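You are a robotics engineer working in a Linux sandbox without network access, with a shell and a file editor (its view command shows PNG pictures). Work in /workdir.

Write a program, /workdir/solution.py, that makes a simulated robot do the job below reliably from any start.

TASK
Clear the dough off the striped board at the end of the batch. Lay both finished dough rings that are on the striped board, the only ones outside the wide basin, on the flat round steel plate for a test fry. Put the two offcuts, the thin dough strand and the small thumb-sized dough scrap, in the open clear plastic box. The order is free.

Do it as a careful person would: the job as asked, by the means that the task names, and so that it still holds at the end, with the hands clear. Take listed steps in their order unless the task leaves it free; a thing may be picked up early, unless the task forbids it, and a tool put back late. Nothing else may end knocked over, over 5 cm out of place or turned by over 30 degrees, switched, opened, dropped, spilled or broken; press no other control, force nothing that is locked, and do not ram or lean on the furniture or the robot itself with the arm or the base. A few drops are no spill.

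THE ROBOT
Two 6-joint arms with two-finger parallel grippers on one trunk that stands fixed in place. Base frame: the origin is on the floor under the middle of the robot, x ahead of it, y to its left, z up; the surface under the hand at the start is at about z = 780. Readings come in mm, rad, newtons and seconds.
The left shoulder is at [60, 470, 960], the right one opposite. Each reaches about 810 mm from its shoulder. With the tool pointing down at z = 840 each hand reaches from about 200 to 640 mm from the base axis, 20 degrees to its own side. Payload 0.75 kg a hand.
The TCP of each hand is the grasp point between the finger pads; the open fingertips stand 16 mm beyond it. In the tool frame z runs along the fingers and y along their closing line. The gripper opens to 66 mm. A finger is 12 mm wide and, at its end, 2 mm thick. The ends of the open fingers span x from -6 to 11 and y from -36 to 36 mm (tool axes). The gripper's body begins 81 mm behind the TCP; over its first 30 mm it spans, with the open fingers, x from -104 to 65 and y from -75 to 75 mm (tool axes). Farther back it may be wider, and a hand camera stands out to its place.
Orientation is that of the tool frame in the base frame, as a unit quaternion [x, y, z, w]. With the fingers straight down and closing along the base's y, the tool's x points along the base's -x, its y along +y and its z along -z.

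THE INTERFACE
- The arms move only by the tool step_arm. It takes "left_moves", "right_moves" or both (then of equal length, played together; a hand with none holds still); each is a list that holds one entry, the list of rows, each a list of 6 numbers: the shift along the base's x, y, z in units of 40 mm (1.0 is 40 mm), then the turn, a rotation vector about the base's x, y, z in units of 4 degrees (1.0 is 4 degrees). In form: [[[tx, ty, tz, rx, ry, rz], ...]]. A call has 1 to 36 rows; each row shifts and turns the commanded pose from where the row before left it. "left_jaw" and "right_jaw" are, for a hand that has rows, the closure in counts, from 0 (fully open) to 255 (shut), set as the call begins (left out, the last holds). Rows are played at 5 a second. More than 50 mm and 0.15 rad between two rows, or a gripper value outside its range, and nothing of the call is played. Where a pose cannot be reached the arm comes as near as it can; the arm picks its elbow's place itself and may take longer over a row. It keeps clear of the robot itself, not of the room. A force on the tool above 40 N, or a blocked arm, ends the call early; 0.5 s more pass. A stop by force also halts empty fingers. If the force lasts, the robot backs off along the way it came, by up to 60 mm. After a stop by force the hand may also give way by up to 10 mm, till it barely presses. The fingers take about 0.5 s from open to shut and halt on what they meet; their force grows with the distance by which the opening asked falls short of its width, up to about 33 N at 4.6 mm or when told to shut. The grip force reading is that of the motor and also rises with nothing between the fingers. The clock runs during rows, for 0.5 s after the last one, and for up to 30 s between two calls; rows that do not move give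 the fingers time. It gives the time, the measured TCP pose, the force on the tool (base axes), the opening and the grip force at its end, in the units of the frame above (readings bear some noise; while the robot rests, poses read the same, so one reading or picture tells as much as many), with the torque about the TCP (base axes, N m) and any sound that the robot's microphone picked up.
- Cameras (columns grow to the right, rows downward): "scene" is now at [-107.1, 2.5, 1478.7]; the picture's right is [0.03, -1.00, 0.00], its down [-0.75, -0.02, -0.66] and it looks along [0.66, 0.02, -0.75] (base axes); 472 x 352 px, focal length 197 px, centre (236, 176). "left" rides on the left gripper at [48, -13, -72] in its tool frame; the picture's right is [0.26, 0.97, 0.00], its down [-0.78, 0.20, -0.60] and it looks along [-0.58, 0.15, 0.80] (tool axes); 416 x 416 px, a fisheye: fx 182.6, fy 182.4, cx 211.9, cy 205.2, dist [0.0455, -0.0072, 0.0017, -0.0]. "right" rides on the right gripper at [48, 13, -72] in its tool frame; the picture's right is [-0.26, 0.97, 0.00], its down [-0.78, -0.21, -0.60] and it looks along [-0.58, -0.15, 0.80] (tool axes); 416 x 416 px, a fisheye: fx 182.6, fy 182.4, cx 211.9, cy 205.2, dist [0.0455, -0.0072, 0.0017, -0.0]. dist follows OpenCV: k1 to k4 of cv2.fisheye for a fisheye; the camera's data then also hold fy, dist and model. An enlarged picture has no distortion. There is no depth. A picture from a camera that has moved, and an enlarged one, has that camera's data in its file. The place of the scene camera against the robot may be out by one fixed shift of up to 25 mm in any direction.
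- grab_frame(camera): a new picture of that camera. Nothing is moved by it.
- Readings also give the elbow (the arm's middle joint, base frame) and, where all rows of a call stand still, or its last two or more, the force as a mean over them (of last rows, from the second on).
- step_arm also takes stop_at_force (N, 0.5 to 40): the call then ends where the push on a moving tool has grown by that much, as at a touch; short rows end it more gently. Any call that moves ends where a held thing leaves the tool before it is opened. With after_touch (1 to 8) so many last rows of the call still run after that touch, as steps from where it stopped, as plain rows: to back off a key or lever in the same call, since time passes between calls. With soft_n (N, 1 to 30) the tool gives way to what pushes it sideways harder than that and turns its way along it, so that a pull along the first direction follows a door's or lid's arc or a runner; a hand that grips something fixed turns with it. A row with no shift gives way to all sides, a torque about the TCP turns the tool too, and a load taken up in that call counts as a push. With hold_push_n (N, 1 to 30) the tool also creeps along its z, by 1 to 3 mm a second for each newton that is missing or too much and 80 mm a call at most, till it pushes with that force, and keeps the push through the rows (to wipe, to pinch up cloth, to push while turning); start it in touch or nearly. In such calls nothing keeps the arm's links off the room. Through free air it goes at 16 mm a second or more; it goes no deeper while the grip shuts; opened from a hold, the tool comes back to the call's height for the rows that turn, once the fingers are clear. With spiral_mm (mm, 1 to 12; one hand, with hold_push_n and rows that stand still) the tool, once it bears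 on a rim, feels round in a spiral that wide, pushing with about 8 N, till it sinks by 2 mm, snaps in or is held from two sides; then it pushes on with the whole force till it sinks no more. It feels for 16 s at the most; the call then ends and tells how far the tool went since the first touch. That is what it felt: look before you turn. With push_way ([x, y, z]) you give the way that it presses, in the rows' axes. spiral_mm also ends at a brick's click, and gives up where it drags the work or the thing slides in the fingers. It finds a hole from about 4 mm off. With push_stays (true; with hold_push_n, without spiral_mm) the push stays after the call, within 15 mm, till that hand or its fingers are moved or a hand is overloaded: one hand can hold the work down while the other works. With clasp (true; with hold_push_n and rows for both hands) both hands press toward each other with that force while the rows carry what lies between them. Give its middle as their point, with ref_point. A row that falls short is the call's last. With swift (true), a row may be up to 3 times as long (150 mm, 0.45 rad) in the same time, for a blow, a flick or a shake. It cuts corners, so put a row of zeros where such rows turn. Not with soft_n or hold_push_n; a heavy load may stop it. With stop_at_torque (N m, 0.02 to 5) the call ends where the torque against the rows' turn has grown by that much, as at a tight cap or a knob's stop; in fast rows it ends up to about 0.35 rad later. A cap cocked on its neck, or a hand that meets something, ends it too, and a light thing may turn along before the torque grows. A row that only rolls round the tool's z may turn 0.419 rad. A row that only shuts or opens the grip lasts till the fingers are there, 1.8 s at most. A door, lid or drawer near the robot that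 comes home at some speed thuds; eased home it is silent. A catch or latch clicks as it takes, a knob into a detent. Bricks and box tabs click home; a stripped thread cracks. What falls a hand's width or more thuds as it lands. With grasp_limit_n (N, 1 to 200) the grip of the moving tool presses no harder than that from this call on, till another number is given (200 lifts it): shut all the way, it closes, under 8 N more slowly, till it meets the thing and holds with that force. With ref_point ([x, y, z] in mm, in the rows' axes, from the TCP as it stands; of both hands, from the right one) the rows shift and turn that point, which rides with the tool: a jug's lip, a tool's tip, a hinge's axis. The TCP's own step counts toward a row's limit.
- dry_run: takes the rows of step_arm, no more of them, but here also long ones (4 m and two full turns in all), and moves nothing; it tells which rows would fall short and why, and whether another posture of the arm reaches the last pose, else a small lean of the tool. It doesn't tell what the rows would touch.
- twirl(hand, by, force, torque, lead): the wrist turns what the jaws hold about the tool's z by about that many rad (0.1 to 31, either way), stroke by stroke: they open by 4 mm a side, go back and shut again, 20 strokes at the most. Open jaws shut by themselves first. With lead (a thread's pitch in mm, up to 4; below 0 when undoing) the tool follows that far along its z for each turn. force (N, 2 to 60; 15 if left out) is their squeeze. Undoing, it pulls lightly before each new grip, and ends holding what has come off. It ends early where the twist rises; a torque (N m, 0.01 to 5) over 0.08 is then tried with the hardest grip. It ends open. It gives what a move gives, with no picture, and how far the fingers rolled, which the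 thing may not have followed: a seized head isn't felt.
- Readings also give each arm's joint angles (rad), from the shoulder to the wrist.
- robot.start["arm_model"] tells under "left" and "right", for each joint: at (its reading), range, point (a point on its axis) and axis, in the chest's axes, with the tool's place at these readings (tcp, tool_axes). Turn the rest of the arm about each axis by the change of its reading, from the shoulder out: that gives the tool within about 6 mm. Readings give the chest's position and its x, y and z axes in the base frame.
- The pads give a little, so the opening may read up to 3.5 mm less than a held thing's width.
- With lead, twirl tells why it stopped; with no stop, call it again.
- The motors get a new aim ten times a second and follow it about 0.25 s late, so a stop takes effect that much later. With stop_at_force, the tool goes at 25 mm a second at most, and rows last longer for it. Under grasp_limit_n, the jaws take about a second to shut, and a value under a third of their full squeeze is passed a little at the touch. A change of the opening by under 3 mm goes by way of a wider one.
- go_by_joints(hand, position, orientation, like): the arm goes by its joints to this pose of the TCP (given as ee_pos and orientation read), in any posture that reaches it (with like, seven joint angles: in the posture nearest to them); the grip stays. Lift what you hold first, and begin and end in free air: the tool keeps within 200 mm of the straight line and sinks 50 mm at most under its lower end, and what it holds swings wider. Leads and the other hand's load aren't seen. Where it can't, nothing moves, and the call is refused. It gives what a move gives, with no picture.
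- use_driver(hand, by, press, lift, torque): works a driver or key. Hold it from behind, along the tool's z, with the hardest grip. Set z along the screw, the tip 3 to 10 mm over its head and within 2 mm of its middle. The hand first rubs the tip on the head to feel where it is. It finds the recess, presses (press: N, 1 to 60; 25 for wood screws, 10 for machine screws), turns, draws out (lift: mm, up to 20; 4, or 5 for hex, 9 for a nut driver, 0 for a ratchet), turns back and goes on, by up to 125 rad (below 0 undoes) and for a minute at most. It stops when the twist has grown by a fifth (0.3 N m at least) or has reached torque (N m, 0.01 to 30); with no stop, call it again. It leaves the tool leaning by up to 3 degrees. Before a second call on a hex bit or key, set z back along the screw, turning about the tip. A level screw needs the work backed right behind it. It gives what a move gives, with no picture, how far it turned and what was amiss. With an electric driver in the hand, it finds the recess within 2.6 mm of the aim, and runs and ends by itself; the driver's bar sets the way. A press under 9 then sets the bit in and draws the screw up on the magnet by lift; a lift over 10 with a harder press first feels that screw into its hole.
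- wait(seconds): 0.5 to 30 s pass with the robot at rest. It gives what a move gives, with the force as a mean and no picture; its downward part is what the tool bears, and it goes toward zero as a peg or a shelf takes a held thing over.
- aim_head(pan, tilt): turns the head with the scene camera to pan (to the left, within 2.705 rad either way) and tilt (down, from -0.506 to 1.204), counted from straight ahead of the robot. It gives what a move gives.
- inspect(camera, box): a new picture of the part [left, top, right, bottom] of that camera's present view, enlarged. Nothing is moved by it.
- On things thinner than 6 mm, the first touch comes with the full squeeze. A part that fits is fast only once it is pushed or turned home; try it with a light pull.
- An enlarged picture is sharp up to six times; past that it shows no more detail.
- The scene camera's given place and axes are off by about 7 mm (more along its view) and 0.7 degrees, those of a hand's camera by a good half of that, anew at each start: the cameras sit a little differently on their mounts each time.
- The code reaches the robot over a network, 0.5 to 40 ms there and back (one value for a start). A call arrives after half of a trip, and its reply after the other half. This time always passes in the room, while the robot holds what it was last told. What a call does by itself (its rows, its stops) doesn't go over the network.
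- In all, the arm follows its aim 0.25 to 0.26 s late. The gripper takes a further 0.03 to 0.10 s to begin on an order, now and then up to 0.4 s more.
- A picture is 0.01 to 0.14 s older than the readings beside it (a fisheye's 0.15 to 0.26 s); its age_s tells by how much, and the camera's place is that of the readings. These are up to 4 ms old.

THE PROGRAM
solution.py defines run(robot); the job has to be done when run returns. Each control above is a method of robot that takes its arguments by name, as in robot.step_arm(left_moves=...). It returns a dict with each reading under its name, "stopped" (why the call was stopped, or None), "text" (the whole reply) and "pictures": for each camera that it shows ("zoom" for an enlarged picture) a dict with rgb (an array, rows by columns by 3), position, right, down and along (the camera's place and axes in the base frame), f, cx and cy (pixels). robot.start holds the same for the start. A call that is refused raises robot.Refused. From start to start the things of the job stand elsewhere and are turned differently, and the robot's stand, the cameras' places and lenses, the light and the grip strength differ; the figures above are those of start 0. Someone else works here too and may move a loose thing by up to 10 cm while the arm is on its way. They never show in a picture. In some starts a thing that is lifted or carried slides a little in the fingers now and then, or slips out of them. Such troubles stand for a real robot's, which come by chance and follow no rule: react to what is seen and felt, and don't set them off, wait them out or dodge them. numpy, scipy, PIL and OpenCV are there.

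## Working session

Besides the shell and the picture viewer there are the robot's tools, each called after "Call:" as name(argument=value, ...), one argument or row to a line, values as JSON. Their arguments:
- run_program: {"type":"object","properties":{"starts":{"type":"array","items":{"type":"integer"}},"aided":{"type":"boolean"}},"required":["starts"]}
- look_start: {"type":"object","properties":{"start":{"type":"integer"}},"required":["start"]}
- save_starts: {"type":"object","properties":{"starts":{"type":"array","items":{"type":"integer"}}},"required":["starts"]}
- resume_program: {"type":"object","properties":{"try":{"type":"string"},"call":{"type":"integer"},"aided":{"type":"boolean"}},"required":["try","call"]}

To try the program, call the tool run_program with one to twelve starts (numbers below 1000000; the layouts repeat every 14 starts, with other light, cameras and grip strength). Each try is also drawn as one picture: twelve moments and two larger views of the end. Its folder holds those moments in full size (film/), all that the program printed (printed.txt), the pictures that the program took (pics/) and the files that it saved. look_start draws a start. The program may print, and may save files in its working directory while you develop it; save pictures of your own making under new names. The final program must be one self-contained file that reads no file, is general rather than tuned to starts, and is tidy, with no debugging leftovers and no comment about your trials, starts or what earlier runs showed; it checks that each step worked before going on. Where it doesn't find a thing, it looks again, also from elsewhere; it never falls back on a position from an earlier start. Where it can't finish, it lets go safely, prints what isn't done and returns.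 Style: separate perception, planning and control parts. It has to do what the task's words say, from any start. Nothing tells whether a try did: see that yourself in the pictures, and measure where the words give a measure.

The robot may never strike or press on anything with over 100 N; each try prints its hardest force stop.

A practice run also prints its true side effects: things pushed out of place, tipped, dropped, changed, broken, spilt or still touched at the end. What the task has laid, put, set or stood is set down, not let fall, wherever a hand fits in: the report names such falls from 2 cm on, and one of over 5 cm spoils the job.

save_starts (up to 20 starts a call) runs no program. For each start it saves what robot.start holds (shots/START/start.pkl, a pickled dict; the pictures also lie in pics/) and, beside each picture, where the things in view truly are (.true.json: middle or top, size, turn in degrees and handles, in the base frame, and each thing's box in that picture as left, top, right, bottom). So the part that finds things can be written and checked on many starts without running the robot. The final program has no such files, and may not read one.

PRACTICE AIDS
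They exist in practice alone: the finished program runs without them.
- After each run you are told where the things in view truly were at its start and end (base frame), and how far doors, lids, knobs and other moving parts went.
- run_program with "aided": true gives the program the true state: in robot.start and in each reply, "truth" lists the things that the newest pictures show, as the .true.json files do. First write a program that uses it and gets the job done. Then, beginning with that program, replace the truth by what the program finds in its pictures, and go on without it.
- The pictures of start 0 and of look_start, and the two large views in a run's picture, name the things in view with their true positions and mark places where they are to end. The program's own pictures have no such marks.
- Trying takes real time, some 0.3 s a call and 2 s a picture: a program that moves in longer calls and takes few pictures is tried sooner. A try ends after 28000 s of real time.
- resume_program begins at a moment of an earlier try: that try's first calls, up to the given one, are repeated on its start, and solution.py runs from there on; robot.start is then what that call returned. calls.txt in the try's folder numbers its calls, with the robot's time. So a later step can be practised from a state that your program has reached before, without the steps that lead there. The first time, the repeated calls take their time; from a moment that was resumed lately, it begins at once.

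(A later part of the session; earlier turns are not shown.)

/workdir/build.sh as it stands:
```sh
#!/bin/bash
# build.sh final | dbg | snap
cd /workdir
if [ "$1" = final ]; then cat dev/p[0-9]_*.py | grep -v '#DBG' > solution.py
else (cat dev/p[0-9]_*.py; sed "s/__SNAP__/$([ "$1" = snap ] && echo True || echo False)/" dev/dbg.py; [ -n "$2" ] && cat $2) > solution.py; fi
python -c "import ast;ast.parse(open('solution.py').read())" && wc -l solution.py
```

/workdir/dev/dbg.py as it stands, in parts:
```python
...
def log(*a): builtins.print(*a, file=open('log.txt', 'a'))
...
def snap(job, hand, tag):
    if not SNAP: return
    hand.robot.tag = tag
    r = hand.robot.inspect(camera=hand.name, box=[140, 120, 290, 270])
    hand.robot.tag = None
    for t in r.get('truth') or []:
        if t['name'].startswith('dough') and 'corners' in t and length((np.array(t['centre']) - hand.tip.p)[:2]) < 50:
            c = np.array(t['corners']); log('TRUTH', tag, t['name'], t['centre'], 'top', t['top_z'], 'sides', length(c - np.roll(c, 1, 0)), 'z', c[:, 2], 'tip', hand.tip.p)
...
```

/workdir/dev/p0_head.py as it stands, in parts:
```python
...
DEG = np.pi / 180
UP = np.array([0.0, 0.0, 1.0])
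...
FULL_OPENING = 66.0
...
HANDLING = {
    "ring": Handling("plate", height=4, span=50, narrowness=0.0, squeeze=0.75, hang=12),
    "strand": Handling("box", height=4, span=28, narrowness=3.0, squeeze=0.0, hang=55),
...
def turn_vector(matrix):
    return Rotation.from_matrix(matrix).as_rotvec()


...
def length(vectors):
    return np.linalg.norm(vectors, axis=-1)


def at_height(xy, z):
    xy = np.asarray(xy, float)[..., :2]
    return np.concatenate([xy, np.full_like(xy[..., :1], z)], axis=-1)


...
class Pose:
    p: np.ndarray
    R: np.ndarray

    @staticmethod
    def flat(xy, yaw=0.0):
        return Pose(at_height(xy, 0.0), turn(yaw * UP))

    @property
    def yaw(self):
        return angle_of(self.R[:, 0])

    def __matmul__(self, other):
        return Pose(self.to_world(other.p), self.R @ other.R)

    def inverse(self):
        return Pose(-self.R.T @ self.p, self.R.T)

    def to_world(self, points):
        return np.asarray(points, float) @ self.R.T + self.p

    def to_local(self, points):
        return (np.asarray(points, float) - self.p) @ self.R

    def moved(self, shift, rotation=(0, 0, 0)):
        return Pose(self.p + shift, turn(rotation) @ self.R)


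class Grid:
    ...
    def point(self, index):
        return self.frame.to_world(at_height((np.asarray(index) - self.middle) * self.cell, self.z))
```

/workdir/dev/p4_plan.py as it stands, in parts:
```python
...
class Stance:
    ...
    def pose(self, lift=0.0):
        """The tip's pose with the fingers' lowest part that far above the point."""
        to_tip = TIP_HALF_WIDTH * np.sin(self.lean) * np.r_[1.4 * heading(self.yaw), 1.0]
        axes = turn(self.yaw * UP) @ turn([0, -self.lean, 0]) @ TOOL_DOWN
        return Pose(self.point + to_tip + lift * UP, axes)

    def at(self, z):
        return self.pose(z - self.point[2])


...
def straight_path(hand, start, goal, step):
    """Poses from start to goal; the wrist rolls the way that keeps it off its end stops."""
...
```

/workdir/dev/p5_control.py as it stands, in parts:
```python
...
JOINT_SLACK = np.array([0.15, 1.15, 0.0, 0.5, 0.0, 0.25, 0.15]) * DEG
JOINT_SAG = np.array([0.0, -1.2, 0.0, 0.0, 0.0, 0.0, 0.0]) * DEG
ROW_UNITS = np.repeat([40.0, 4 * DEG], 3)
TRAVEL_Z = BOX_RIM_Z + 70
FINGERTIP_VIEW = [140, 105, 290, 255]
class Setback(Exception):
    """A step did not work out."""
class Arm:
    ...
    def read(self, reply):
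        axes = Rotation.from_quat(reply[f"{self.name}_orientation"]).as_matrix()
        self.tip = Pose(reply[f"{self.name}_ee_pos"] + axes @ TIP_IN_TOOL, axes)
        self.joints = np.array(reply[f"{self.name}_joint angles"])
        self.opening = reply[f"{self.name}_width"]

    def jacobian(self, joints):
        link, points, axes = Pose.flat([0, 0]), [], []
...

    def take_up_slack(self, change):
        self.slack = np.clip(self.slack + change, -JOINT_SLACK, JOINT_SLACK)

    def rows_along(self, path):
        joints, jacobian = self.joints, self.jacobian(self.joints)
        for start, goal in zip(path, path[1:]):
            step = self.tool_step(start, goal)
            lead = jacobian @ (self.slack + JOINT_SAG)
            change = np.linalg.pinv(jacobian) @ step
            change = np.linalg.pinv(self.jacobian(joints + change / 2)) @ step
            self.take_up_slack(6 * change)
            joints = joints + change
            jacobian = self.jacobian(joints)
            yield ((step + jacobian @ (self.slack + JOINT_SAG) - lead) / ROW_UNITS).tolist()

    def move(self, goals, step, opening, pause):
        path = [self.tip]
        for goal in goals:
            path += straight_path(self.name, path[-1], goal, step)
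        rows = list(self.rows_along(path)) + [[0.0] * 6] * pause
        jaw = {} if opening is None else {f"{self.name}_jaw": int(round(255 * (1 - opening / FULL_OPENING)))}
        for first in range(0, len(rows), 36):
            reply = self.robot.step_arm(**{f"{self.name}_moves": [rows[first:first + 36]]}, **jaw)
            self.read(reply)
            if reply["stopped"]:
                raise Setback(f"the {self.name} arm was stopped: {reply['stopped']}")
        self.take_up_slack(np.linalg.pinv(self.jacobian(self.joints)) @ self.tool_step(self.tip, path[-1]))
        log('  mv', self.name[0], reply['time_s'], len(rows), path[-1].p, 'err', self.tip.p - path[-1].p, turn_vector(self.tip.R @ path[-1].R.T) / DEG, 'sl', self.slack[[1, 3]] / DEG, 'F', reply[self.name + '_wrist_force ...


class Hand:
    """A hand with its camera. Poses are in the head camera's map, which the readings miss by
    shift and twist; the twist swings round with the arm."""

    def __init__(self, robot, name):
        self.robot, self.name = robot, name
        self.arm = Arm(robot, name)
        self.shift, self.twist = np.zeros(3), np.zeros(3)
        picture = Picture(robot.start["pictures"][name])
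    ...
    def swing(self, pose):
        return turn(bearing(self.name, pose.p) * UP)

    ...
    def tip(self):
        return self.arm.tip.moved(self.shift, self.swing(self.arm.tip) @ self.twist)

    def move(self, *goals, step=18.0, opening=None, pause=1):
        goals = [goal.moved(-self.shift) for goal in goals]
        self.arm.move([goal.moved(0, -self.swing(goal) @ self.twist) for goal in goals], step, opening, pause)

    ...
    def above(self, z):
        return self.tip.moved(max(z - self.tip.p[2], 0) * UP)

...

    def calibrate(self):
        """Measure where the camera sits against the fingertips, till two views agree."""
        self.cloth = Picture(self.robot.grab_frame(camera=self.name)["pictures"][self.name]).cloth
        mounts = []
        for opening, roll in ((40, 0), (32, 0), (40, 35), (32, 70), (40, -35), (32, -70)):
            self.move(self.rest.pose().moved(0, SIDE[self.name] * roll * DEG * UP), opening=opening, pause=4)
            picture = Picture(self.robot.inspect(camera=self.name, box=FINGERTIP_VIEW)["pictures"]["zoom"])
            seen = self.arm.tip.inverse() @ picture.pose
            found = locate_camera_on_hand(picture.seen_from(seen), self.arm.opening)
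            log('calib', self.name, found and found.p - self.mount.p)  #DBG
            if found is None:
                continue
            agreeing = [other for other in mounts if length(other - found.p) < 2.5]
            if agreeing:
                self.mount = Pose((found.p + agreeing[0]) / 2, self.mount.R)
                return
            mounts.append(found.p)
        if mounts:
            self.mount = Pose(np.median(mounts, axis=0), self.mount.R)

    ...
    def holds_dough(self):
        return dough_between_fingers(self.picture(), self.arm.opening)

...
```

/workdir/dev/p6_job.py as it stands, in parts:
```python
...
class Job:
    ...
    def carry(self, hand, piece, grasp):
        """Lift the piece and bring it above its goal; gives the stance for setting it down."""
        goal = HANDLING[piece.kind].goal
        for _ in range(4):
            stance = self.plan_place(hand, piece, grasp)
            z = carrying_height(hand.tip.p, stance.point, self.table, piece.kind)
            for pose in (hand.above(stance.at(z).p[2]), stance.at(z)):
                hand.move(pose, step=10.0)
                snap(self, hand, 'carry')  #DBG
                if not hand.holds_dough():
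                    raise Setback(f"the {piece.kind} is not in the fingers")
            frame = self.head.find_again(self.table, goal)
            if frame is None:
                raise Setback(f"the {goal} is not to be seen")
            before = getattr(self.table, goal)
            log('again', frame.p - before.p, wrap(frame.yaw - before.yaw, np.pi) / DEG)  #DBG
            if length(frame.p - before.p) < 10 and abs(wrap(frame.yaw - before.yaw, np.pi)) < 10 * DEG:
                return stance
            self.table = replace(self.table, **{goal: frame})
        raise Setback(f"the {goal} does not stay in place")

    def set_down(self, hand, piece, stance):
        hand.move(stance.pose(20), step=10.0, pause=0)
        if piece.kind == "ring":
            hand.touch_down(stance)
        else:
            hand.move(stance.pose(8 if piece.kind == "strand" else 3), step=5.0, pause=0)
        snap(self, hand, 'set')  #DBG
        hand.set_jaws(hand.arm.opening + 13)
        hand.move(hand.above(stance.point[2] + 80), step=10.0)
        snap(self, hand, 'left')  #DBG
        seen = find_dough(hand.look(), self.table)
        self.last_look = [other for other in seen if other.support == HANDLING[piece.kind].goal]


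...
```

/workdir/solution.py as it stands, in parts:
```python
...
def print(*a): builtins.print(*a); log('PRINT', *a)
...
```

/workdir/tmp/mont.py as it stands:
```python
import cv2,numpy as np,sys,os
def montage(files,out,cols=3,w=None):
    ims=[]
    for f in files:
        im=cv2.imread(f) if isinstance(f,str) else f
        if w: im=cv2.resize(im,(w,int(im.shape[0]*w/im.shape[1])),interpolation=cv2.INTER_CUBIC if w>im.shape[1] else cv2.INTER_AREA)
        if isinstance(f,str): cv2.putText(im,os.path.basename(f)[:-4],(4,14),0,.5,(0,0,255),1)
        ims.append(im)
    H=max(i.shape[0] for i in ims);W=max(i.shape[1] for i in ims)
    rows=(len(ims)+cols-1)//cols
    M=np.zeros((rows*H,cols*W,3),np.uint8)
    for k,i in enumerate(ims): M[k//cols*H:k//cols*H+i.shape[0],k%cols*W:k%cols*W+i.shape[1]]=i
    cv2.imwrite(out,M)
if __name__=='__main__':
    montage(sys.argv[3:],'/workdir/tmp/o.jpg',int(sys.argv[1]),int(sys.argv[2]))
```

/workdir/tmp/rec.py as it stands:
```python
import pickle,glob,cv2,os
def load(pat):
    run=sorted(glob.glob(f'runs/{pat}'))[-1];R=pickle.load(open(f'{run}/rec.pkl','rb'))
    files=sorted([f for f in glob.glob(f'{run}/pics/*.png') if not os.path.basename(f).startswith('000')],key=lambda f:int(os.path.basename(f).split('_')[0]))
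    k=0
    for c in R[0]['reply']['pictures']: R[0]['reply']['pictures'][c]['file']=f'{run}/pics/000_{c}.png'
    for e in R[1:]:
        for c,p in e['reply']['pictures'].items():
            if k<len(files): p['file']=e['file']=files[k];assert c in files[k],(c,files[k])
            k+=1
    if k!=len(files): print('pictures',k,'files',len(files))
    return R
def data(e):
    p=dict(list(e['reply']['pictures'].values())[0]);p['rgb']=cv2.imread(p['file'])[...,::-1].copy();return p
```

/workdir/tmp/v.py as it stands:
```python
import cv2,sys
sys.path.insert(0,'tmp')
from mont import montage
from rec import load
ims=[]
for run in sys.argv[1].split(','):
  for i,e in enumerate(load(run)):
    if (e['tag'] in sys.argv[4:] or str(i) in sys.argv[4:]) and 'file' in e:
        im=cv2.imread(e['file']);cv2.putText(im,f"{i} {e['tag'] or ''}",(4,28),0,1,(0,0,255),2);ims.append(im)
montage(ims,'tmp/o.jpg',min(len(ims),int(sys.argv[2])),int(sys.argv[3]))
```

```bash
cd /workdir && python - <<'EOF'
def sub(f,a,b):
    s=open(f).read();assert s.count(a)==1,(f,a,s.count(a));open(f,'w').write(s.replace(a,b))
def between(f,a,z,b):
    s=open(f).read();i=s.index(a);j=s.index(z,i);open(f,'w').write(s[:i]+b+s[j:])
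open('tmp/ed.py','w').write('''def sub(f,a,b):
    s=open(f).read();assert s.count(a)==1,(f,a,s.count(a));open(f,'w').write(s.replace(a,b))
def between(f,a,z,b):
    s=open(f).read();i=s.index(a);j=s.index(z,i) if z else len(s);open(f,'w').write(s[:i]+b+s[j:])
P0,P1,P2,P3,P4,P5,P6=sorted(__import__('glob').glob('dev/p[0-9]_*.py'))
''')
f='dev/p5_control.py'
sub(f,"[0.0, -1.2, 0.0,","[0.0, -0.7, 0.0,")
sub(f,'''        self.opening = reply[f"{self.name}_width"]
''','''        self.opening = reply[f"{self.name}_width"]
        self.force = reply[f"{self.name}_wrist_force"]
''')
sub(f,'''    def take_up_slack(self, change):
        self.slack = np.clip(self.slack + change, -JOINT_SLACK, JOINT_SLACK)

''','')
sub(f,"self.take_up_slack(6 * change)","self.slack = np.clip(self.slack + 5 * change, -JOINT_SLACK, JOINT_SLACK)")
between(f,"    def move(self, goals, step","class Hand:",'''    def play(self, rows, opening=None):
        """Gives the reason if the robot stopped early, else None."""
        jaw = {} if opening is None else {f"{self.name}_jaw": int(round(255 * (1 - opening / FULL_OPENING)))}
        for first in range(0, len(rows), 36):
            reply = self.robot.step_arm(**{f"{self.name}_moves": [rows[first:first + 36]]}, **jaw)
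            self.read(reply)
            if reply["stopped"]:
                self.slack = -JOINT_SAG
                return reply["stopped"]
        return None

    def move(self, goal, step, opening, pause):
        path = straight_path(self.name, self.tip, goal, step)
        stopped = self.play(list(self.rows_along([self.tip] + path)) + [STILL] * pause, opening)  #DBG
        log('  mv', self.name[0], len(path), path[-1].p, 'err', self.tip.p - path[-1].p, turn_vector(self.tip.R @ path[-1].R.T) / DEG, 'sl', self.slack[[1, 3]] / DEG, 'F', self.force, 'w', self.opening)  #DBG
        return stopped  #DBG
        return self.play(list(self.rows_along([self.tip] + path)) + [STILL] * pause, opening)


''')
sub(f,"TRAVEL_Z =","STILL = [0.0] * 6\nTRAVEL_Z =")
between(f,"    def move(self, *goals","    def calibrate",'''    def move(self, goal, step=18.0, opening=None, pause=1):
        """Soft dough yields, so the robot may report it lost while it is held: the camera decides."""
        goal = goal.moved(-self.shift)
        for _ in range(10):
            stopped = self.arm.move(goal.moved(0, -self.swing(goal) @ self.twist), step, opening, pause)
            if not stopped:
                return
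            if "left the tool" not in stopped or not self.holds_dough():
                break
        raise Setback(f"the {self.name} arm {stopped}")

    def set_jaws(self, opening):
        for _ in range(3):
            self.arm.play([STILL] * 4, opening)
            log('  jaws', round(opening, 1), self.arm.opening, self.tip.p, self.arm.force)  #DBG
            if abs(self.arm.opening - opening) < 3:
                break

    def rise_to(self, z, step=18.0):
        for _ in range(2):
            if self.tip.p[2] < z - 5:
                self.move(Pose(at_height(self.tip.p, z), self.tip.R), step)

    def park(self):
        self.rise_to(TRAVEL_Z)
        if length(self.arm.tip.p - self.rest.point) > 30:
            self.move(self.rest.pose().moved(self.shift))

    def touch_down(self, stance):
        """Sink in short steps until the surface holds the fingers back, then ease the pressure."""
        self.move(stance.pose(6), step=5.0, pause=0)
        held_back = 0.0
        for _ in range(14):
            aim = self.tip.moved(-2 * UP)
            self.move(aim, pause=0)
            held_back = max(held_back + self.tip.p[2] - aim.p[2], 0)
            height = self.tip.p[2] - stance.pose().p[2]
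            pressing = held_back > (1.2 if self.arm.force[2] > 10 else 4)
            log('  touch %.1f %.1f' % (height, held_back))  #DBG
            if pressing and height < 5 or height < -7 or self.arm.force[2] > 20:
                break
        if height > 9:
            raise Setback("the fingers met something above the surface")
        self.arm.play([[0, 0, float(min(held_back, 2) / ROW_UNITS[2]), 0, 0, 0]])

''')
f='dev/p6_job.py'
between(f,"            for pose in (hand.above","            frame = self",'''            hand.rise_to(stance.at(z).p[2], step=10.0)
            self.check_held(hand, piece)
            hand.move(stance.at(z), step=12.0)
            self.check_held(hand, piece)
''')
sub(f,"    def set_down(",'''    @staticmethod
    def check_held(hand, piece):
        snap(None, hand, 'carry')  #DBG
        if not hand.holds_dough():
            raise Setback(f"the {piece.kind} is not in the fingers")

    def set_down(''')
sub(f,"hand.move(hand.above(stance.point[2] + 80), step=10.0)","hand.rise_to(stance.point[2] + 80, step=10.0)")
sub('dev/p0_head.py',"narrowness=0.0, squeeze=0.75","narrowness=-1.5, squeeze=0.8")
EOF
./build.sh snap
```

```text
1214 solution.py
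```

Call:
run_program(
  starts=[1,0,11],
  aided=true,
)

```text
start 1: the program ran to its end; ended at 170 s after 173 calls; force stops 0; side effects: none; picture: runs/010_start1/film.png
truly, at the start (base frame, mm): dough ring middle [510.0, 60.0, 798.0]; steel plate top [350.0, 220.0, 784.0], turned -90.0 degrees; dough ring middle [430.0, 60.0, 798.0]; dough strand middle [491.0, -90.0, 798.0]; food box middle [279.0, -181.0, 810.0], turned -13.0 degrees; dough scrap middle [448.0, -171.0, 804.0]; steel plate middle [350.0, 220.0, 792.0], turned -90.0 degrees; striped board middle [490.0, -57.0, 788.0], turned -90.0 degrees; pail lid middle [550.0, 470.0, 1048.0], turned -90.0 degrees; white pail middle [550.0, 470.0, 916.0], turned -90.0 degrees; lid middle [350.0, -520.0, 798.0], turned -90.0 degrees; pail handle middle [486.0, 552.0, 982.0], turned to -0.0 degrees (shut 0.0, open 200.0)
truly, at the end (base frame, mm): dough ring middle [324.0, 226.0, 786.0]; steel plate top [349.0, 219.0, 784.0], turned -90.0 degrees; dough ring middle [377.0, 219.0, 786.0]; dough strand middle [291.0, -174.0, 786.0]; food box middle [279.0, -181.0, 810.0], turned -13.0 degrees; dough scrap middle [268.0, -173.0, 793.0]; pail lid middle [550.0, 470.0, 1048.0], turned -90.0 degrees; pail handle middle [486.0, 552.0, 982.0], turned to -0.0 degrees (shut 0.0, open 200.0); steel plate middle [349.0, 219.0, 792.0], turned -90.0 degrees; lid middle [350.0, -520.0, 798.0], turned -90.0 degrees; white pail middle [550.0, 470.0, 916.0], turned -90.0 degrees; hanging ring middle [489.0, 104.0, 785.0], turned to -0.4 degrees (shut -1.0, open 100.0)
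truly, parts that move: pail handle turns from 0 (shut) to 200 (open) degrees: -0 at the start, -0 to -0 on the way, -0 at the end; hanging ring turns from -1 (shut) to 100 (open) degrees: -0.4 at the start, -0.4 to -0.4 on the way, -0.4 at the end
Not done: 1 strand not seen at the box.

start 0: the program ran to its end; ended at 184 s after 185 calls; force stops 0; side effects: none; picture: runs/010_start0/film.png
truly, at the start (base frame, mm): steel plate top [400.0, 120.0, 784.0], turned -90.0 degrees; dough ring middle [480.0, -40.0, 798.0]; food box middle [318.0, -309.0, 810.0], turned 50.0 degrees; dough scrap middle [498.0, -271.0, 804.0]; steel plate middle [400.0, 120.0, 792.0], turned -90.0 degrees; striped board middle [540.0, -157.0, 788.0], turned -90.0 degrees
truly, at the end (base frame, mm): steel plate top [406.0, 118.0, 784.0], turned -89.0 degrees; dough strand middle [315.0, -322.0, 786.0]; food box middle [318.0, -309.0, 810.0], turned 50.0 degrees; dough scrap middle [326.0, -302.0, 792.0]; pail handle middle [536.0, 452.0, 982.0], turned to -0.0 degrees (shut 0.0, open 200.0); pail lid middle [600.0, 370.0, 1048.0], turned -90.0 degrees; bottle cap middle [340.0, 650.0, 1028.0], turned -90.0 degrees; white pail middle [600.0, 370.0, 916.0], turned -90.0 degrees; steel plate middle [406.0, 118.0, 792.0], turned -89.0 degrees; green water bottle middle [340.0, 650.0, 907.0], turned -90.0 degrees; lid middle [400.0, -620.0, 798.0], turned -90.0 degrees; striped board middle [545.0, -149.0, 788.0], turned -89.0 degrees
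truly, parts that move: pail handle turns from 0 (shut) to 200 (open) degrees: -0 at the start, -0 to -0 on the way, -0 at the end; hanging ring turns from -1 (shut) to 100 (open) degrees: -0.4 at the start, -0.4 to -0.4 on the way, -0.4 at the end
Not done: 1 strand not seen at the box.

start 11: the program ran to its end; ended at 257 s after 249 calls; force stops 0; side effects: none; picture: runs/010_start11/film.png
truly, at the start (base frame, mm): dough ring middle [560.0, 10.0, 798.0]; steel plate top [400.0, 170.0, 784.0], turned -90.0 degrees; dough ring middle [480.0, 10.0, 798.0]; dough strand middle [541.0, -140.0, 798.0]; food box middle [319.0, -33.0, 810.0], turned -174.0 degrees; dough scrap middle [498.0, -221.0, 804.0]; pail lid middle [600.0, 420.0, 1048.0], turned -90.0 degrees; pail handle middle [536.0, 502.0, 982.0], turned to -0.0 degrees (shut 0.0, open 200.0); steel plate middle [400.0, 170.0, 792.0], turned -90.0 degrees; white pail middle [600.0, 420.0, 916.0], turned -90.0 degrees; striped board middle [540.0, -107.0, 788.0], turned -90.0 degrees; hanging ring middle [537.0, 55.0, 785.0], turned to -0.4 degrees (shut -1.0, open 100.0); small steel dish middle [774.0, 300.0, 869.0], turned -90.0 degrees; small steel tin lid middle [773.0, 305.0, 846.0], turned -90.0 degrees; bottle cap middle [340.0, 700.0, 1028.0], turned -90.0 degrees; small steel tin middle [773.0, 305.0, 815.0], turned -90.0 degrees
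truly, at the end (base frame, mm): dough ring middle [419.0, 152.0, 786.0]; steel plate top [393.0, 161.0, 784.0], turned -89.0 degrees; dough ring middle [365.0, 169.0, 787.0]; dough strand middle [543.0, -141.0, 798.0]; food box middle [319.0, -33.0, 810.0], turned -174.0 degrees; dough scrap middle [500.0, -222.0, 804.0]; pail handle middle [536.0, 502.0, 982.0], turned to -0.0 degrees (shut 0.0, open 200.0); pail lid middle [600.0, 420.0, 1048.0], turned -90.0 degrees; steel plate middle [393.0, 161.0, 792.0], turned -89.0 degrees; bottle cap middle [340.0, 700.0, 1028.0], turned -90.0 degrees; white pail middle [600.0, 420.0, 916.0], turned -90.0 degrees; lid middle [400.0, -570.0, 798.0], turned -90.0 degrees; green water bottle middle [340.0, 700.0, 907.0], turned -90.0 degrees
truly, parts that move: pail handle turns from 0 (shut) to 200 (open) degrees: -0 at the start, -0 to -0 on the way, -0 at the end; hanging ring turns from -1 (shut) to 100 (open) degrees: -0.4 at the start, -0.4 to -0.4 on the way, -0.4 at the end
Looking again: the ring is not in the fingers.
Looking again: the ring is not in the fingers.
Looking again: the ring is not in the fingers.
Looking again: the ring is not in the fingers.
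Not done: 1 ring not seen at the plate.
Not done: 1 strand not seen at the box.
Not done: 1 scrap not seen at the box.
```

```bash
cd /workdir && python tmp/v.py 010_start11 8 190 down shut carry set left; grep -v '^  pic' runs/010_start11/log.txt | cut -c1-190 | sed -n '/=====/,$p' | head -85
```

```text
===== ring left [559.7  24.1 796. ] yaw -42 lean 27 w 22.4
  mv l 26 [562.1  21.9 913.3] err [  2.1   1.7 -16.5] [1.1 1.3 0.3] sl [ 1.1 -0.5] F [-18.4, 16.1, -1.3] w 39.1
locate [565.3  43.5 896.7] shift [ 1.1 19.9 -0. ] twist [-2.9  0.9  0.8] level -3.0
  mv l 5 [561.3   1.7 849.7] err [-1.2 -0.2 -2. ] [ 0.   0.3 -0.6] sl [-0.6  0.5] F [18.4, -17.1, -0.2] w 39.1
locate [562.3  23.1 846. ] shift [ 2.1 21.6 -1.7] twist [-2.8  0.7  1.5] level -0.0
seen [ 1.3 -0.3  0. ] width 22.5 340
  mv l 2 [561.6  -0.3 826.4] err [0.2 0.7 2.4] [-0.1 -0.7  0.2] sl [ 1.1 -0.1] F [-3.3, 4.3, 3.3] w 39.1
locate [564.2  21.8 828.2] shift [ 2.4 21.3 -0.6] twist [-2.8  0.3  1.4] level 0.4
seen [-0.4  0.4  0. ] width 22.5 360
  mv l 2 [560.9   0.3 815.2] err [0.7 1.4 1.3] [-0.1 -0.   0.2] sl [ 1.1 -0.5] F [-12.7, 11.5, 3.8] w 39.1
locate [564.   23.1 814.4] shift [ 2.4 21.4 -2.1] twist [-2.7  0.5  1.5] level -0.0
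seen [ 0.2 -0.6  0. ] width 22.0 374
  mv l 2 [561.2  -0.3 806.7] err [-0.6 -1.4 -1. ] [0.2 0.3 0.1] sl [ 1.1 -0.5] F [-18.1, 19.2, 3.0] w 39.1
  mv l 1 [560.7  -1.7 803.7] err [ 1.3 -1.4  1.3] [-0.4 -0.5 -0.1] sl [ 1.1 -0.2] F [4.7, -4.6, 4.5] w 39.1
  touch 4.3 1.3
  mv l 1 [562.   -3.1 803. ] err [-0.6  0.3 -1.3] [-0.  -0.1 -0.1] sl [1.1 0.2] F [7.1, -6.7, 5.9] w 39.1
  touch 1.0 0.0
  mv l 1 [561.4  -2.8 799.7] err [0. 0. 2.] [-0.  0.  0.] sl [1.1 0.4] F [-3.0, 3.5, 5.5] w 39.1
  touch 1.0 2.0
  mv l 1 [561.4  -2.8 799.7] err [0. 0. 2.] [-0.  0.  0.] sl [1.1 0.5] F [0.8, 0.8, 8.2] w 39.1
  touch 1.0 4.0
  mv l 1 [561.4  -2.8 799.7] err [0.  0.  1.9] [-0.  0.  0.] sl [1.1 0.5] F [-0.1, 2.3, 9.7] w 39.1
  touch 0.9 5.9
at grasp [ 0.2 -2.6  1. ] width 22.0
TRUTH down dough ring [560.0, 10.0, 798.0] top 800.0 sides [14.3 17.5 14.3 17.5] z [796. 796. 796. 796.] tip [563.8  18.5 799.6]
  jaws 17.6 17.9 [563.7  18.1 799.5] [-1.7, 3.6, 8.3]
TRUTH shut dough ring [559.0, 8.0, 799.0] top 802.0 sides [13.7 18.1 14.2 18.6] z [798. 801. 800. 800.] tip [563.7  18.1 799.5]
  mv l 4 [561.3  -3.2 833.7] err [-0.4  0.2 -8.7] [ 0.7  0.7 -0.2] sl [-1.1 -0.5] F [-0.2, 0.2, -8.4] w 17.5
  mv l 1 [560.9  -3.1 833.7] err [ 0.1  0.  -0. ] [ 0.1  0.1 -0.1] sl [-1.1 -0.5] F [-1.8, 0.9, -8.1] w 17.5
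TRUTH carry dough ring [558.0, 8.0, 831.0] top 834.0 sides [13.7 18.4 14.4 19.2] z [830. 830. 832. 832.] tip [563.3  18.3 831.6]
held area 70.75
  mv l 22 [370.3 167.9 833.7] err [ 0.8 -2.2 17.2] [-0.9 -0.7  0.4] sl [-1.1  0.5] F [10.7, -8.7, -4.2] w 17.5
TRUTH carry dough ring [370.0, 178.0, 848.0] top 851.0 sides [13.1 17.8 14.5 19.4] z [847. 846. 849. 848.] tip [373.4 187.1 848.8]
held area 10.75
again [-1.2 -1.8  0. ] 0.0
  mv l 5 [370.3 167.9 808.7] err [-0.6  3.4 -4.2] [ 0.1  0.3 -0.1] sl [1.1 0.5] F [-1.0, -1.9, 3.7] w 17.5
  mv l 3 [370.3 167.9 794.7] err [ 1.2 -0.3  0.6] [-0.  -0.  -0.1] sl [ 1.1 -0.5] F [-6.3, 7.3, 6.4] w 17.5
  mv l 1 [371.4 167.6 793.3] err [-0.3 -1.3  0.8] [-0.1 -0.1 -0. ] sl [ 1.1 -0.4] F [-5.2, 4.3, 5.2] w 17.5
  touch 5.4 0.8
  mv l 1 [371.1 166.3 792.1] err [ 0.9 -0.4  0.6] [-0.3 -0.3  0.1] sl [ 1.1 -0.2] F [-2.6, 2.9, 3.8] w 17.5
  touch 4.0 1.5
  mv l 1 [372.  165.9 790.7] err [ 0.6 -0.9  0.4] [-0.  -0.2  0.2] sl [ 1.1 -0.1] F [-0.5, -1.0, 1.6] w 17.5
  touch 2.4 1.9
  mv l 1 [372.6 165.  789.2] err [-0.2 -0.1 -0.1] [-0.1  0.  -0. ] sl [ 1.1 -0. ] F [-0.5, -0.4, 1.9] w 17.5
  touch 0.4 1.8
  mv l 1 [372.4 164.9 787.1] err [-0.1  0.1  1.9] [-0.1  0.1  0.1] sl [1.1 0.1] F [-1.3, 2.2, 4.6] w 17.4
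  touch 0.3 3.7
  mv l 1 [372.3 165.  787. ] err [ 0.1 -0.1  2. ] [ 0.  -0.  -0.1] sl [1.1 0.1] F [-2.9, 2.5, 7.7] w 17.4
  touch 0.3 5.7
TRUTH set dough ring [377.0, 180.0, 787.0] top 790.0 sides [14.5 18.1 13.6 18.6] z [787. 789. 788. 788.] tip [374.6 186.2 786.8]
  jaws 30.4 30.2 [375.4 186.8 786.9] [0.7, -0.6, 3.2]
  mv l 8 [373.1 165.4 866.1] err [-0.6  1.9 -0. ] [ 0.9 -0.3 -0.3] sl [-1.1 -0.5] F [1.6, 1.2, -9.7] w 30.2
TRUTH left dough ring [361.0, 167.0, 849.0] top 859.0 sides [24.4  6.7 23.1  5.8] z [851. 846. 848. 852.] tip [374.9 188.7 864. ]
  mv l 3 [372.5 167.4 913.1] err [ 0.5 -1.1  0.8] [-0.1  0.  -0.2] sl [-1.1 -0.5] F [-1.0, -1.6, -9.2] w 30.2
  mv l 15 [ 270.  320. 1085.] err [-3.4 -0.4  2.6] [-0.4 -0.7  0.2] sl [-1.1 -0.5] F [1.1, -1.2, -8.0] w 30.2
TABLE [536.6 -95.2] [391.1 180.2] [316.2 -18.4] 6 rise -20.0
VIEWS [[('scrap', 'cloth', 822, [811.0, 86.0]), ('strand', 'board', 526, [541.0, -125.0]), ('scrap', 'board', 740, [496.0, -205.0]), ('ring', 'board', 267, [480.0, 25.0])], [('ring', 'board'
===== ring left [480.1  25.2 796. ] yaw -47 lean 15 w 24.3
  mv l 24 [479.    2.5 914.4] err [  0.9  -0.3 -10.9] [1.3 1.  0.1] sl [ 1.1 -0.5] F [-19.9, 24.1, -5.0] w 41.3
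locate [479.1  23.5 905.6] shift [-0.8 21.2  2.1] twist [-3.2  1.   0.8] level -0.3
  mv l 5 [482.2   2.7 846.2] err [-3.6  1.8 -7.8] [ 0.3  0.6 -0.2] sl [-0.9  0.5] F [14.7, -16.9, -3.6] w 41.3
locate [477.6  25.5 838.9] shift [-1.  21.   0.4] twist [-3.   0.6  1.3] level -0.1
seen [ -4.4 -17.4   0. ] width 49.2 821
  mv l 3 [477.9 -14.5 822.9] err [1.6 0.7 5.1] [-0.4 -0.5  0.2] sl [ 1.1 -0.5] F [-19.2, 23.6, 0.4] w 65.9
locate [478.6   7.3 828.2] shift [-1.  21.2  0.2] twist [-2.9  0.5  1.3] level 0.3
seen [-11.9  -1.5   0. ] width 49.3 669
  mv l 2 [466.  -16.2 813.1] err [ 2.7  0.8 -3.9] [0.2 0.1 0.1] sl [-1.1  0.5] F [20.3, -25.1, -2.4] w 65.9
locate [468.3   5.8 808.8] shift [-0.5 21.3 -0.4] twist [-2.7  0.5  1.2] level 0.2
seen [0.2 0.1 0. ] width 49.5 619
  mv l 1 [465.7 -16.2 813.7] err [-1.7 -0.2 -0.8] [ 0.2  0.  -0.3] sl [-1.1  0.5] F [20.5, -25.6, -3.7] w 65.9
locate [463.7   4.6 812.1] shift [-0.4 21.1 -0.8] twist [-2.6  0.5  1.5] level 0.2
seen [0.4 0.2 0. ] width 49.1 630
  mv l 2 [466.  -15.8 804.1] err [-0.9  2.6 -1.2] [0.5 0.2 0.2] sl [1.1 0.5] F [-14.8, 17.7, 1.4] w 65.9
  mv l 1 [465.1 -13.2 800.9] err [ 1.  -1.1  2.2] [-0.4 -0.2 -0.1] sl [1.1 0.5] F [-0.8, 1.6, 3.6] w 65.9
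  touch 5.0 2.2
  mv l 1 [466.  -14.3 801.1] err [-0.   0.3  0.3] [0.2 0.1 0.1] sl [1.1 0.5] F [-10.1, 12.2, 4.3] w 65.9
  touch 3.3 2.5
  mv l 1 [466.  -14.  799.4] err [ 1.  -0.9  2.2] [-0.3 -0.3  0.1] sl [1.1 0.5] F [2.8, -5.1, 5.8] w 65.9
  touch 3.5 4.7
at grasp [1.  1.2 3.1] width 49.1
TRUTH down dough ring [449.0, -28.0, 799.0] top 802.0 sides [18.6 14.5 19.  16.2] z [800. 798. 796. 800.] tip [466.6   6.4 800.4]
TRUTH down dough ring [480.0, 11.0, 798.0] top 800.0 sides [19.3 14.5 15.3 17.5] z [797. 800. 800. 800.] tip [466.6   6.4 800.4]
  jaws 39.2 39.3 [466.4   6.5 798.2] [13.1, -17.9, 6.4]
TRUTH shut dough ring [457.0, -22.0, 799.0] top 804.0 sides [13.2 19.4 16.1 18. ] z [800. 799. 800. 800.] tip [466.4   6.5 798.2]
TRUTH shut dough ring [473.0, 1.0, 799.0] top 804.0 sides [20.3 18.  14.3 18.8] z [796. 801. 801. 797.] tip [466.4   6.5 798.2]
```

View /workdir/tmp/o.jpg

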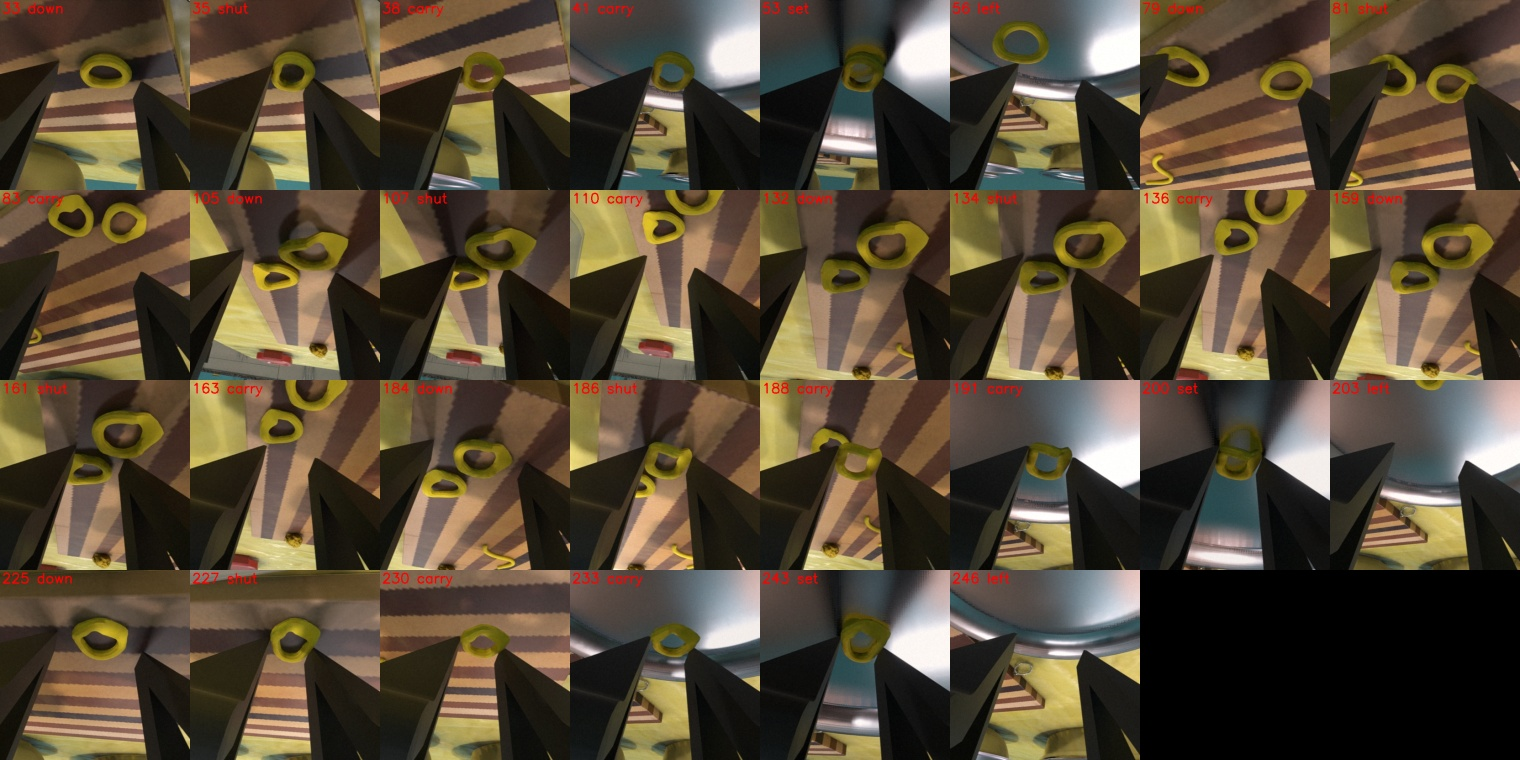

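```bash
cd /workdir && python tmp/v.py 010_start11 3 460 41 53 56 57 65 67; sed -n 50,58p runs/010_start11/calls.txt; grep -h -E "ODD|TRUTH left|held area" runs/010_start{0,1}/log.txt | cut -c1-150
```

```text
50 50.1 s step_arm
51 50.9 s step_arm
52 51.6 s step_arm
53 51.7 s inspect
54 53.2 s step_arm
55 55.6 s step_arm
56 55.6 s inspect
57 55.7 s grab_frame
58 57.0 s step_arm
held area 90.75
held area 85.25
TRUTH left dough ring [388.0, 95.0, 786.0] top 788.0 sides [19.4  9.4 19.1 17.9] z [788. 788. 788. 784.] tip [385.6  88.6 863.2]
held area 143.0
held area 119.75
TRUTH left dough ring [355.0, 113.0, 786.0] top 788.0 sides [19.1 14.4 15.  18.2] z [784. 784. 788. 784.] tip [338.9 111.7 861.8]
ODD 127 ['stopped in row 3 (right hand): the held thing left the tool; the commanded pose is now the measured one']
held area 38.5
held area 35.0
TRUTH left dough strand [316.0, -319.0, 786.0] top 791.0 sides [27.8 64.9  3.2 77.4] z [786. 786. 786. 786.] tip [ 308.1 -326.9  867.7]
held area 288.25
held area 282.75
TRUTH left dough strand [315.0, -322.0, 786.0] top 789.0 sides [28.3 66.2  3.3 76.3] z [786. 786. 787. 786.] tip [ 323.6 -310.1  867.8]
TRUTH left dough scrap [326.0, -302.0, 792.0] top 802.0 sides [19.5 21.6 18.2 27.1] z [789. 793. 789. 792.] tip [ 323.6 -310.1  867.8]
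held area 122.75
held area 102.0
TRUTH left dough ring [324.0, 226.0, 786.0] top 789.0 sides [14.2 19.5 15.7 20.1] z [784. 788. 786. 788.] tip [319.1 213.8 867.2]
held area 137.25
held area 97.25
TRUTH left dough ring [377.0, 219.0, 786.0] top 788.0 sides [10.6 18.5 18.9 17.5] z [788. 784. 788. 788.] tip [373.5 206.9 864.9]
held area 35.75
held area 31.25
TRUTH left dough strand [293.0, -182.0, 787.0] top 791.0 sides [68.6 31.6 59.1  4. ] z [786. 786. 786. 786.] tip [ 282.6 -187.3  866.4]
ODD 152 ['stopped in row 3 (right hand): the held thing left the tool; the commanded pose is now the measured one']
held area 217.75
held area 222.75
TRUTH left dough strand [291.0, -174.0, 786.0] top 791.0 sides [56.9 35.4 58.2  4.5] z [786. 786. 786. 786.] tip [ 260.7 -181.2  867.3]
TRUTH left dough scrap [268.0, -173.0, 793.0] top 802.0 sides [34.1 10.8 22.8 18.8] z [795. 791. 788. 796.] tip [ 260.7 -181.2  867.3]
```

View /workdir/tmp/o.jpg

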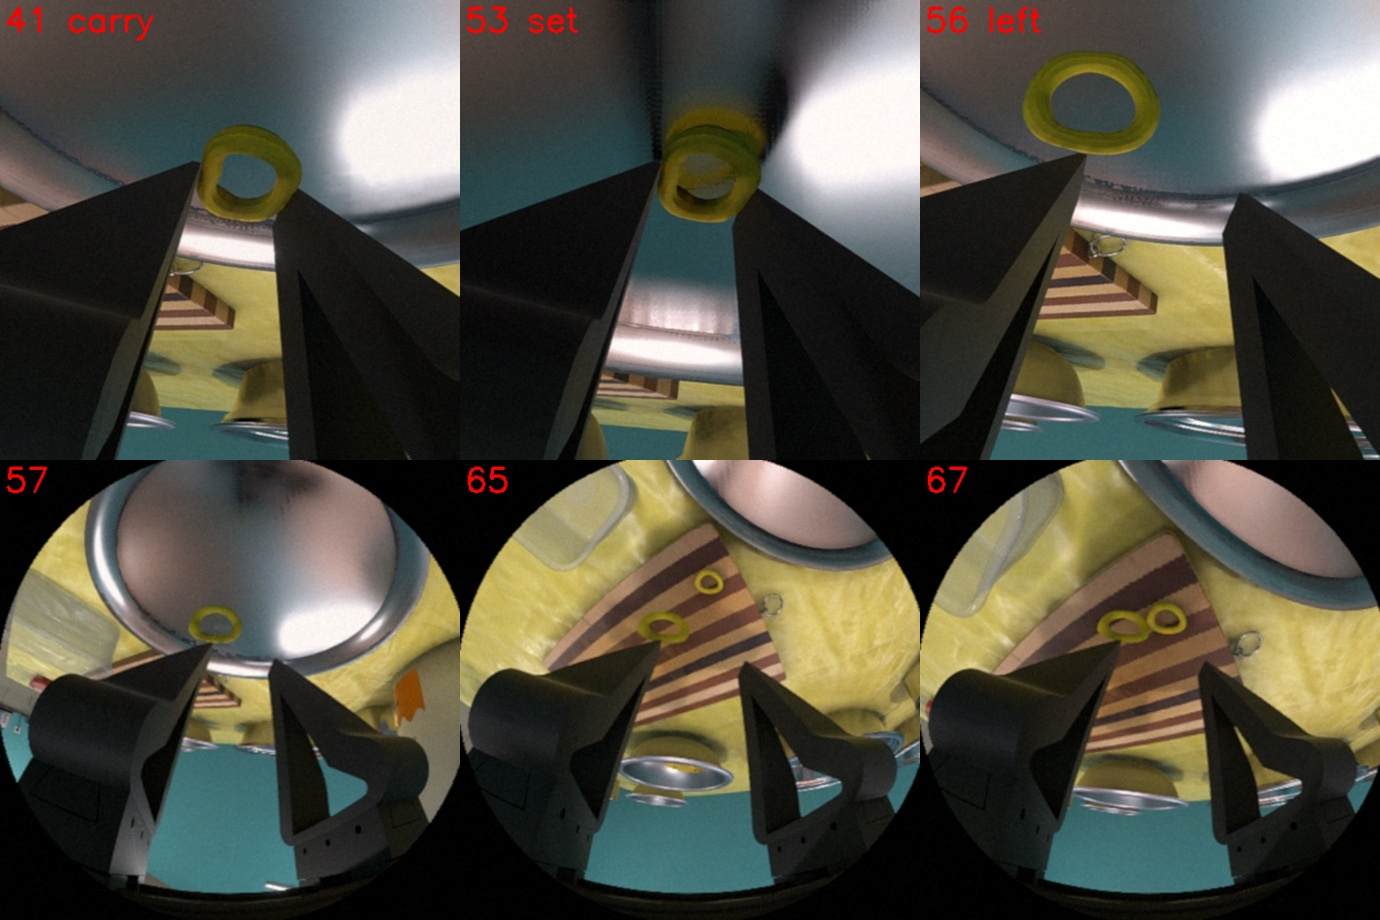

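```bash
cd /workdir && cat > tmp/raw.py <<'EOF'
import numpy as np
np.set_printoptions(precision=1,suppress=True,linewidth=200)
class X:
    def __init__(s,robot,h): s.r=robot;s.h=h
    def go(s,d=(0,0,0),n=1,w=None,still=1,rot=(0,0,0),pic=True,tag='',**k):
        if w is not None:k[s.h+'_jaw']=int(round(255*(1-w/66)))
        r=s.r.step_arm(**{s.h+'_moves':[[[x/n/40 for x in d]+[x/n/4 for x in rot]]*n+[[0]*6]*still]},**k)
        t=''
        if pic:
            q=s.r.inspect(camera=s.h,box=[130,90,300,260]);p=np.array(r[s.h+'_ee_pos'])
            t=[(t['centre'],t['top_z']) for t in q['truth'] if t['name'].startswith('dough') and np.linalg.norm((t['centre']-p)[:2])<70]
        print(tag,d,w,r[s.h+'_ee_pos'],r[s.h+'_wrist_force'][2],r['stopped'] or '',t)
EOF
cat tmp/raw.py - > solution.py <<'EOF'
def run(robot):
    x=X(robot,'left')
    x.go(w=22,still=3);x.go(w=30,still=3);x.go(w=44,still=3);x.go(still=15);x.go(w=60,still=3);x.go((0,0,45),5);x.go((0,0,30),3)
EOF
```

```text
(no output)
```

Call:
resume_program(
  try="010_start11",
  call=52,
  aided=true,
)

```text
start 11: the program ran to its end; ended at 65 s after 14 calls; force stops 0; side effects: none; picture: runs/011_start11/film.png
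truly, at the start (base frame, mm): dough ring middle [560.0, 10.0, 798.0]; steel plate top [400.0, 170.0, 784.0], turned -90.0 degrees; dough ring middle [480.0, 10.0, 798.0]; dough strand middle [541.0, -140.0, 798.0]; food box middle [319.0, -33.0, 810.0], turned -174.0 degrees; dough scrap middle [498.0, -221.0, 804.0]; pail lid middle [600.0, 420.0, 1048.0], turned -90.0 degrees; pail handle middle [536.0, 502.0, 982.0], turned to -0.0 degrees (shut 0.0, open 200.0); steel plate middle [400.0, 170.0, 792.0], turned -90.0 degrees; white pail middle [600.0, 420.0, 916.0], turned -90.0 degrees; striped board middle [540.0, -107.0, 788.0], turned -90.0 degrees; hanging ring middle [537.0, 55.0, 785.0], turned to -0.4 degrees (shut -1.0, open 100.0); small steel dish middle [774.0, 300.0, 869.0], turned -90.0 degrees; small steel tin lid middle [773.0, 305.0, 846.0], turned -90.0 degrees; bottle cap middle [340.0, 700.0, 1028.0], turned -90.0 degrees; small steel tin middle [773.0, 305.0, 815.0], turned -90.0 degrees
truly, at the end (base frame, mm): dough ring middle [363.0, 168.0, 786.0]; steel plate top [386.0, 159.0, 784.0], turned -89.0 degrees; dough ring middle [481.0, 11.0, 798.0]; dough strand middle [541.0, -140.0, 798.0]; food box middle [319.0, -33.0, 810.0], turned -174.0 degrees; dough scrap middle [498.0, -220.0, 804.0]; steel plate middle [386.0, 159.0, 792.0], turned -89.0 degrees; hanging ring middle [537.0, 55.0, 785.0], turned to -0.4 degrees (shut -1.0, open 100.0); white pail middle [600.0, 420.0, 916.0], turned -90.0 degrees; striped board middle [540.0, -107.0, 788.0], turned -90.0 degrees; pail handle middle [536.0, 502.0, 982.0], turned to -0.0 degrees (shut 0.0, open 200.0); pail lid middle [600.0, 420.0, 1048.0], turned -90.0 degrees; lid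 middle [400.0, -570.0, 798.0], turned -90.0 degrees; small steel dish middle [774.0, 300.0, 869.0], turned -90.0 degrees; small steel tin lid middle [773.0, 305.0, 846.0], turned -90.0 degrees; small steel tin middle [773.0, 305.0, 815.0], turned -90.0 degrees
truly, parts that move: pail handle turns from 0 (shut) to 200 (open) degrees: -0 at the start, -0 to -0 on the way, -0 at the end; hanging ring turns from -1 (shut) to 100 (open) degrees: -0.4 at the start, -0.4 to -0.4 on the way, -0.4 at the end
 (0, 0, 0) 22 [367.4, 169.0, 803.8] 4.6  [([376.0, 179.0, 786.0], 788.0)]
 (0, 0, 0) 30 [368.2, 169.2, 803.7] 6.3  [([375.0, 177.0, 786.0], 788.0)]
 (0, 0, 0) 44 [368.7, 169.6, 803.9] 4.5  [([371.0, 172.0, 786.0], 788.0)]
 (0, 0, 0) None [368.6, 169.6, 803.9] 5.1  [([371.0, 172.0, 786.0], 788.0)]
 (0, 0, 0) 60 [368.6, 170.2, 804.3] 5.7  [([367.0, 167.0, 786.0], 788.0)]
 (0, 0, 45) None [358.8, 174.9, 828.7] -10.5  [([363.0, 168.0, 786.0], 788.0)]
 (0, 0, 30) None [358.8, 174.2, 858.5] -9.6  [([363.0, 168.0, 786.0], 788.0)]
```

```bash
cd /workdir && cat tmp/raw.py - > solution.py <<'EOF'
def run(robot):
    x=X(robot,'left')
    x.go(still=1);x.go((0,0,25),2);x.go((0,0,5));x.go((0,0,5));x.go((0,0,10));x.go((0,0,10));x.go(still=25);x.go(w=60,still=3);x.go(w=30,still=3)
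    x.go((0,0,-55),5);x.go((0,0,45),4)
EOF
```

```text
(no output)
```

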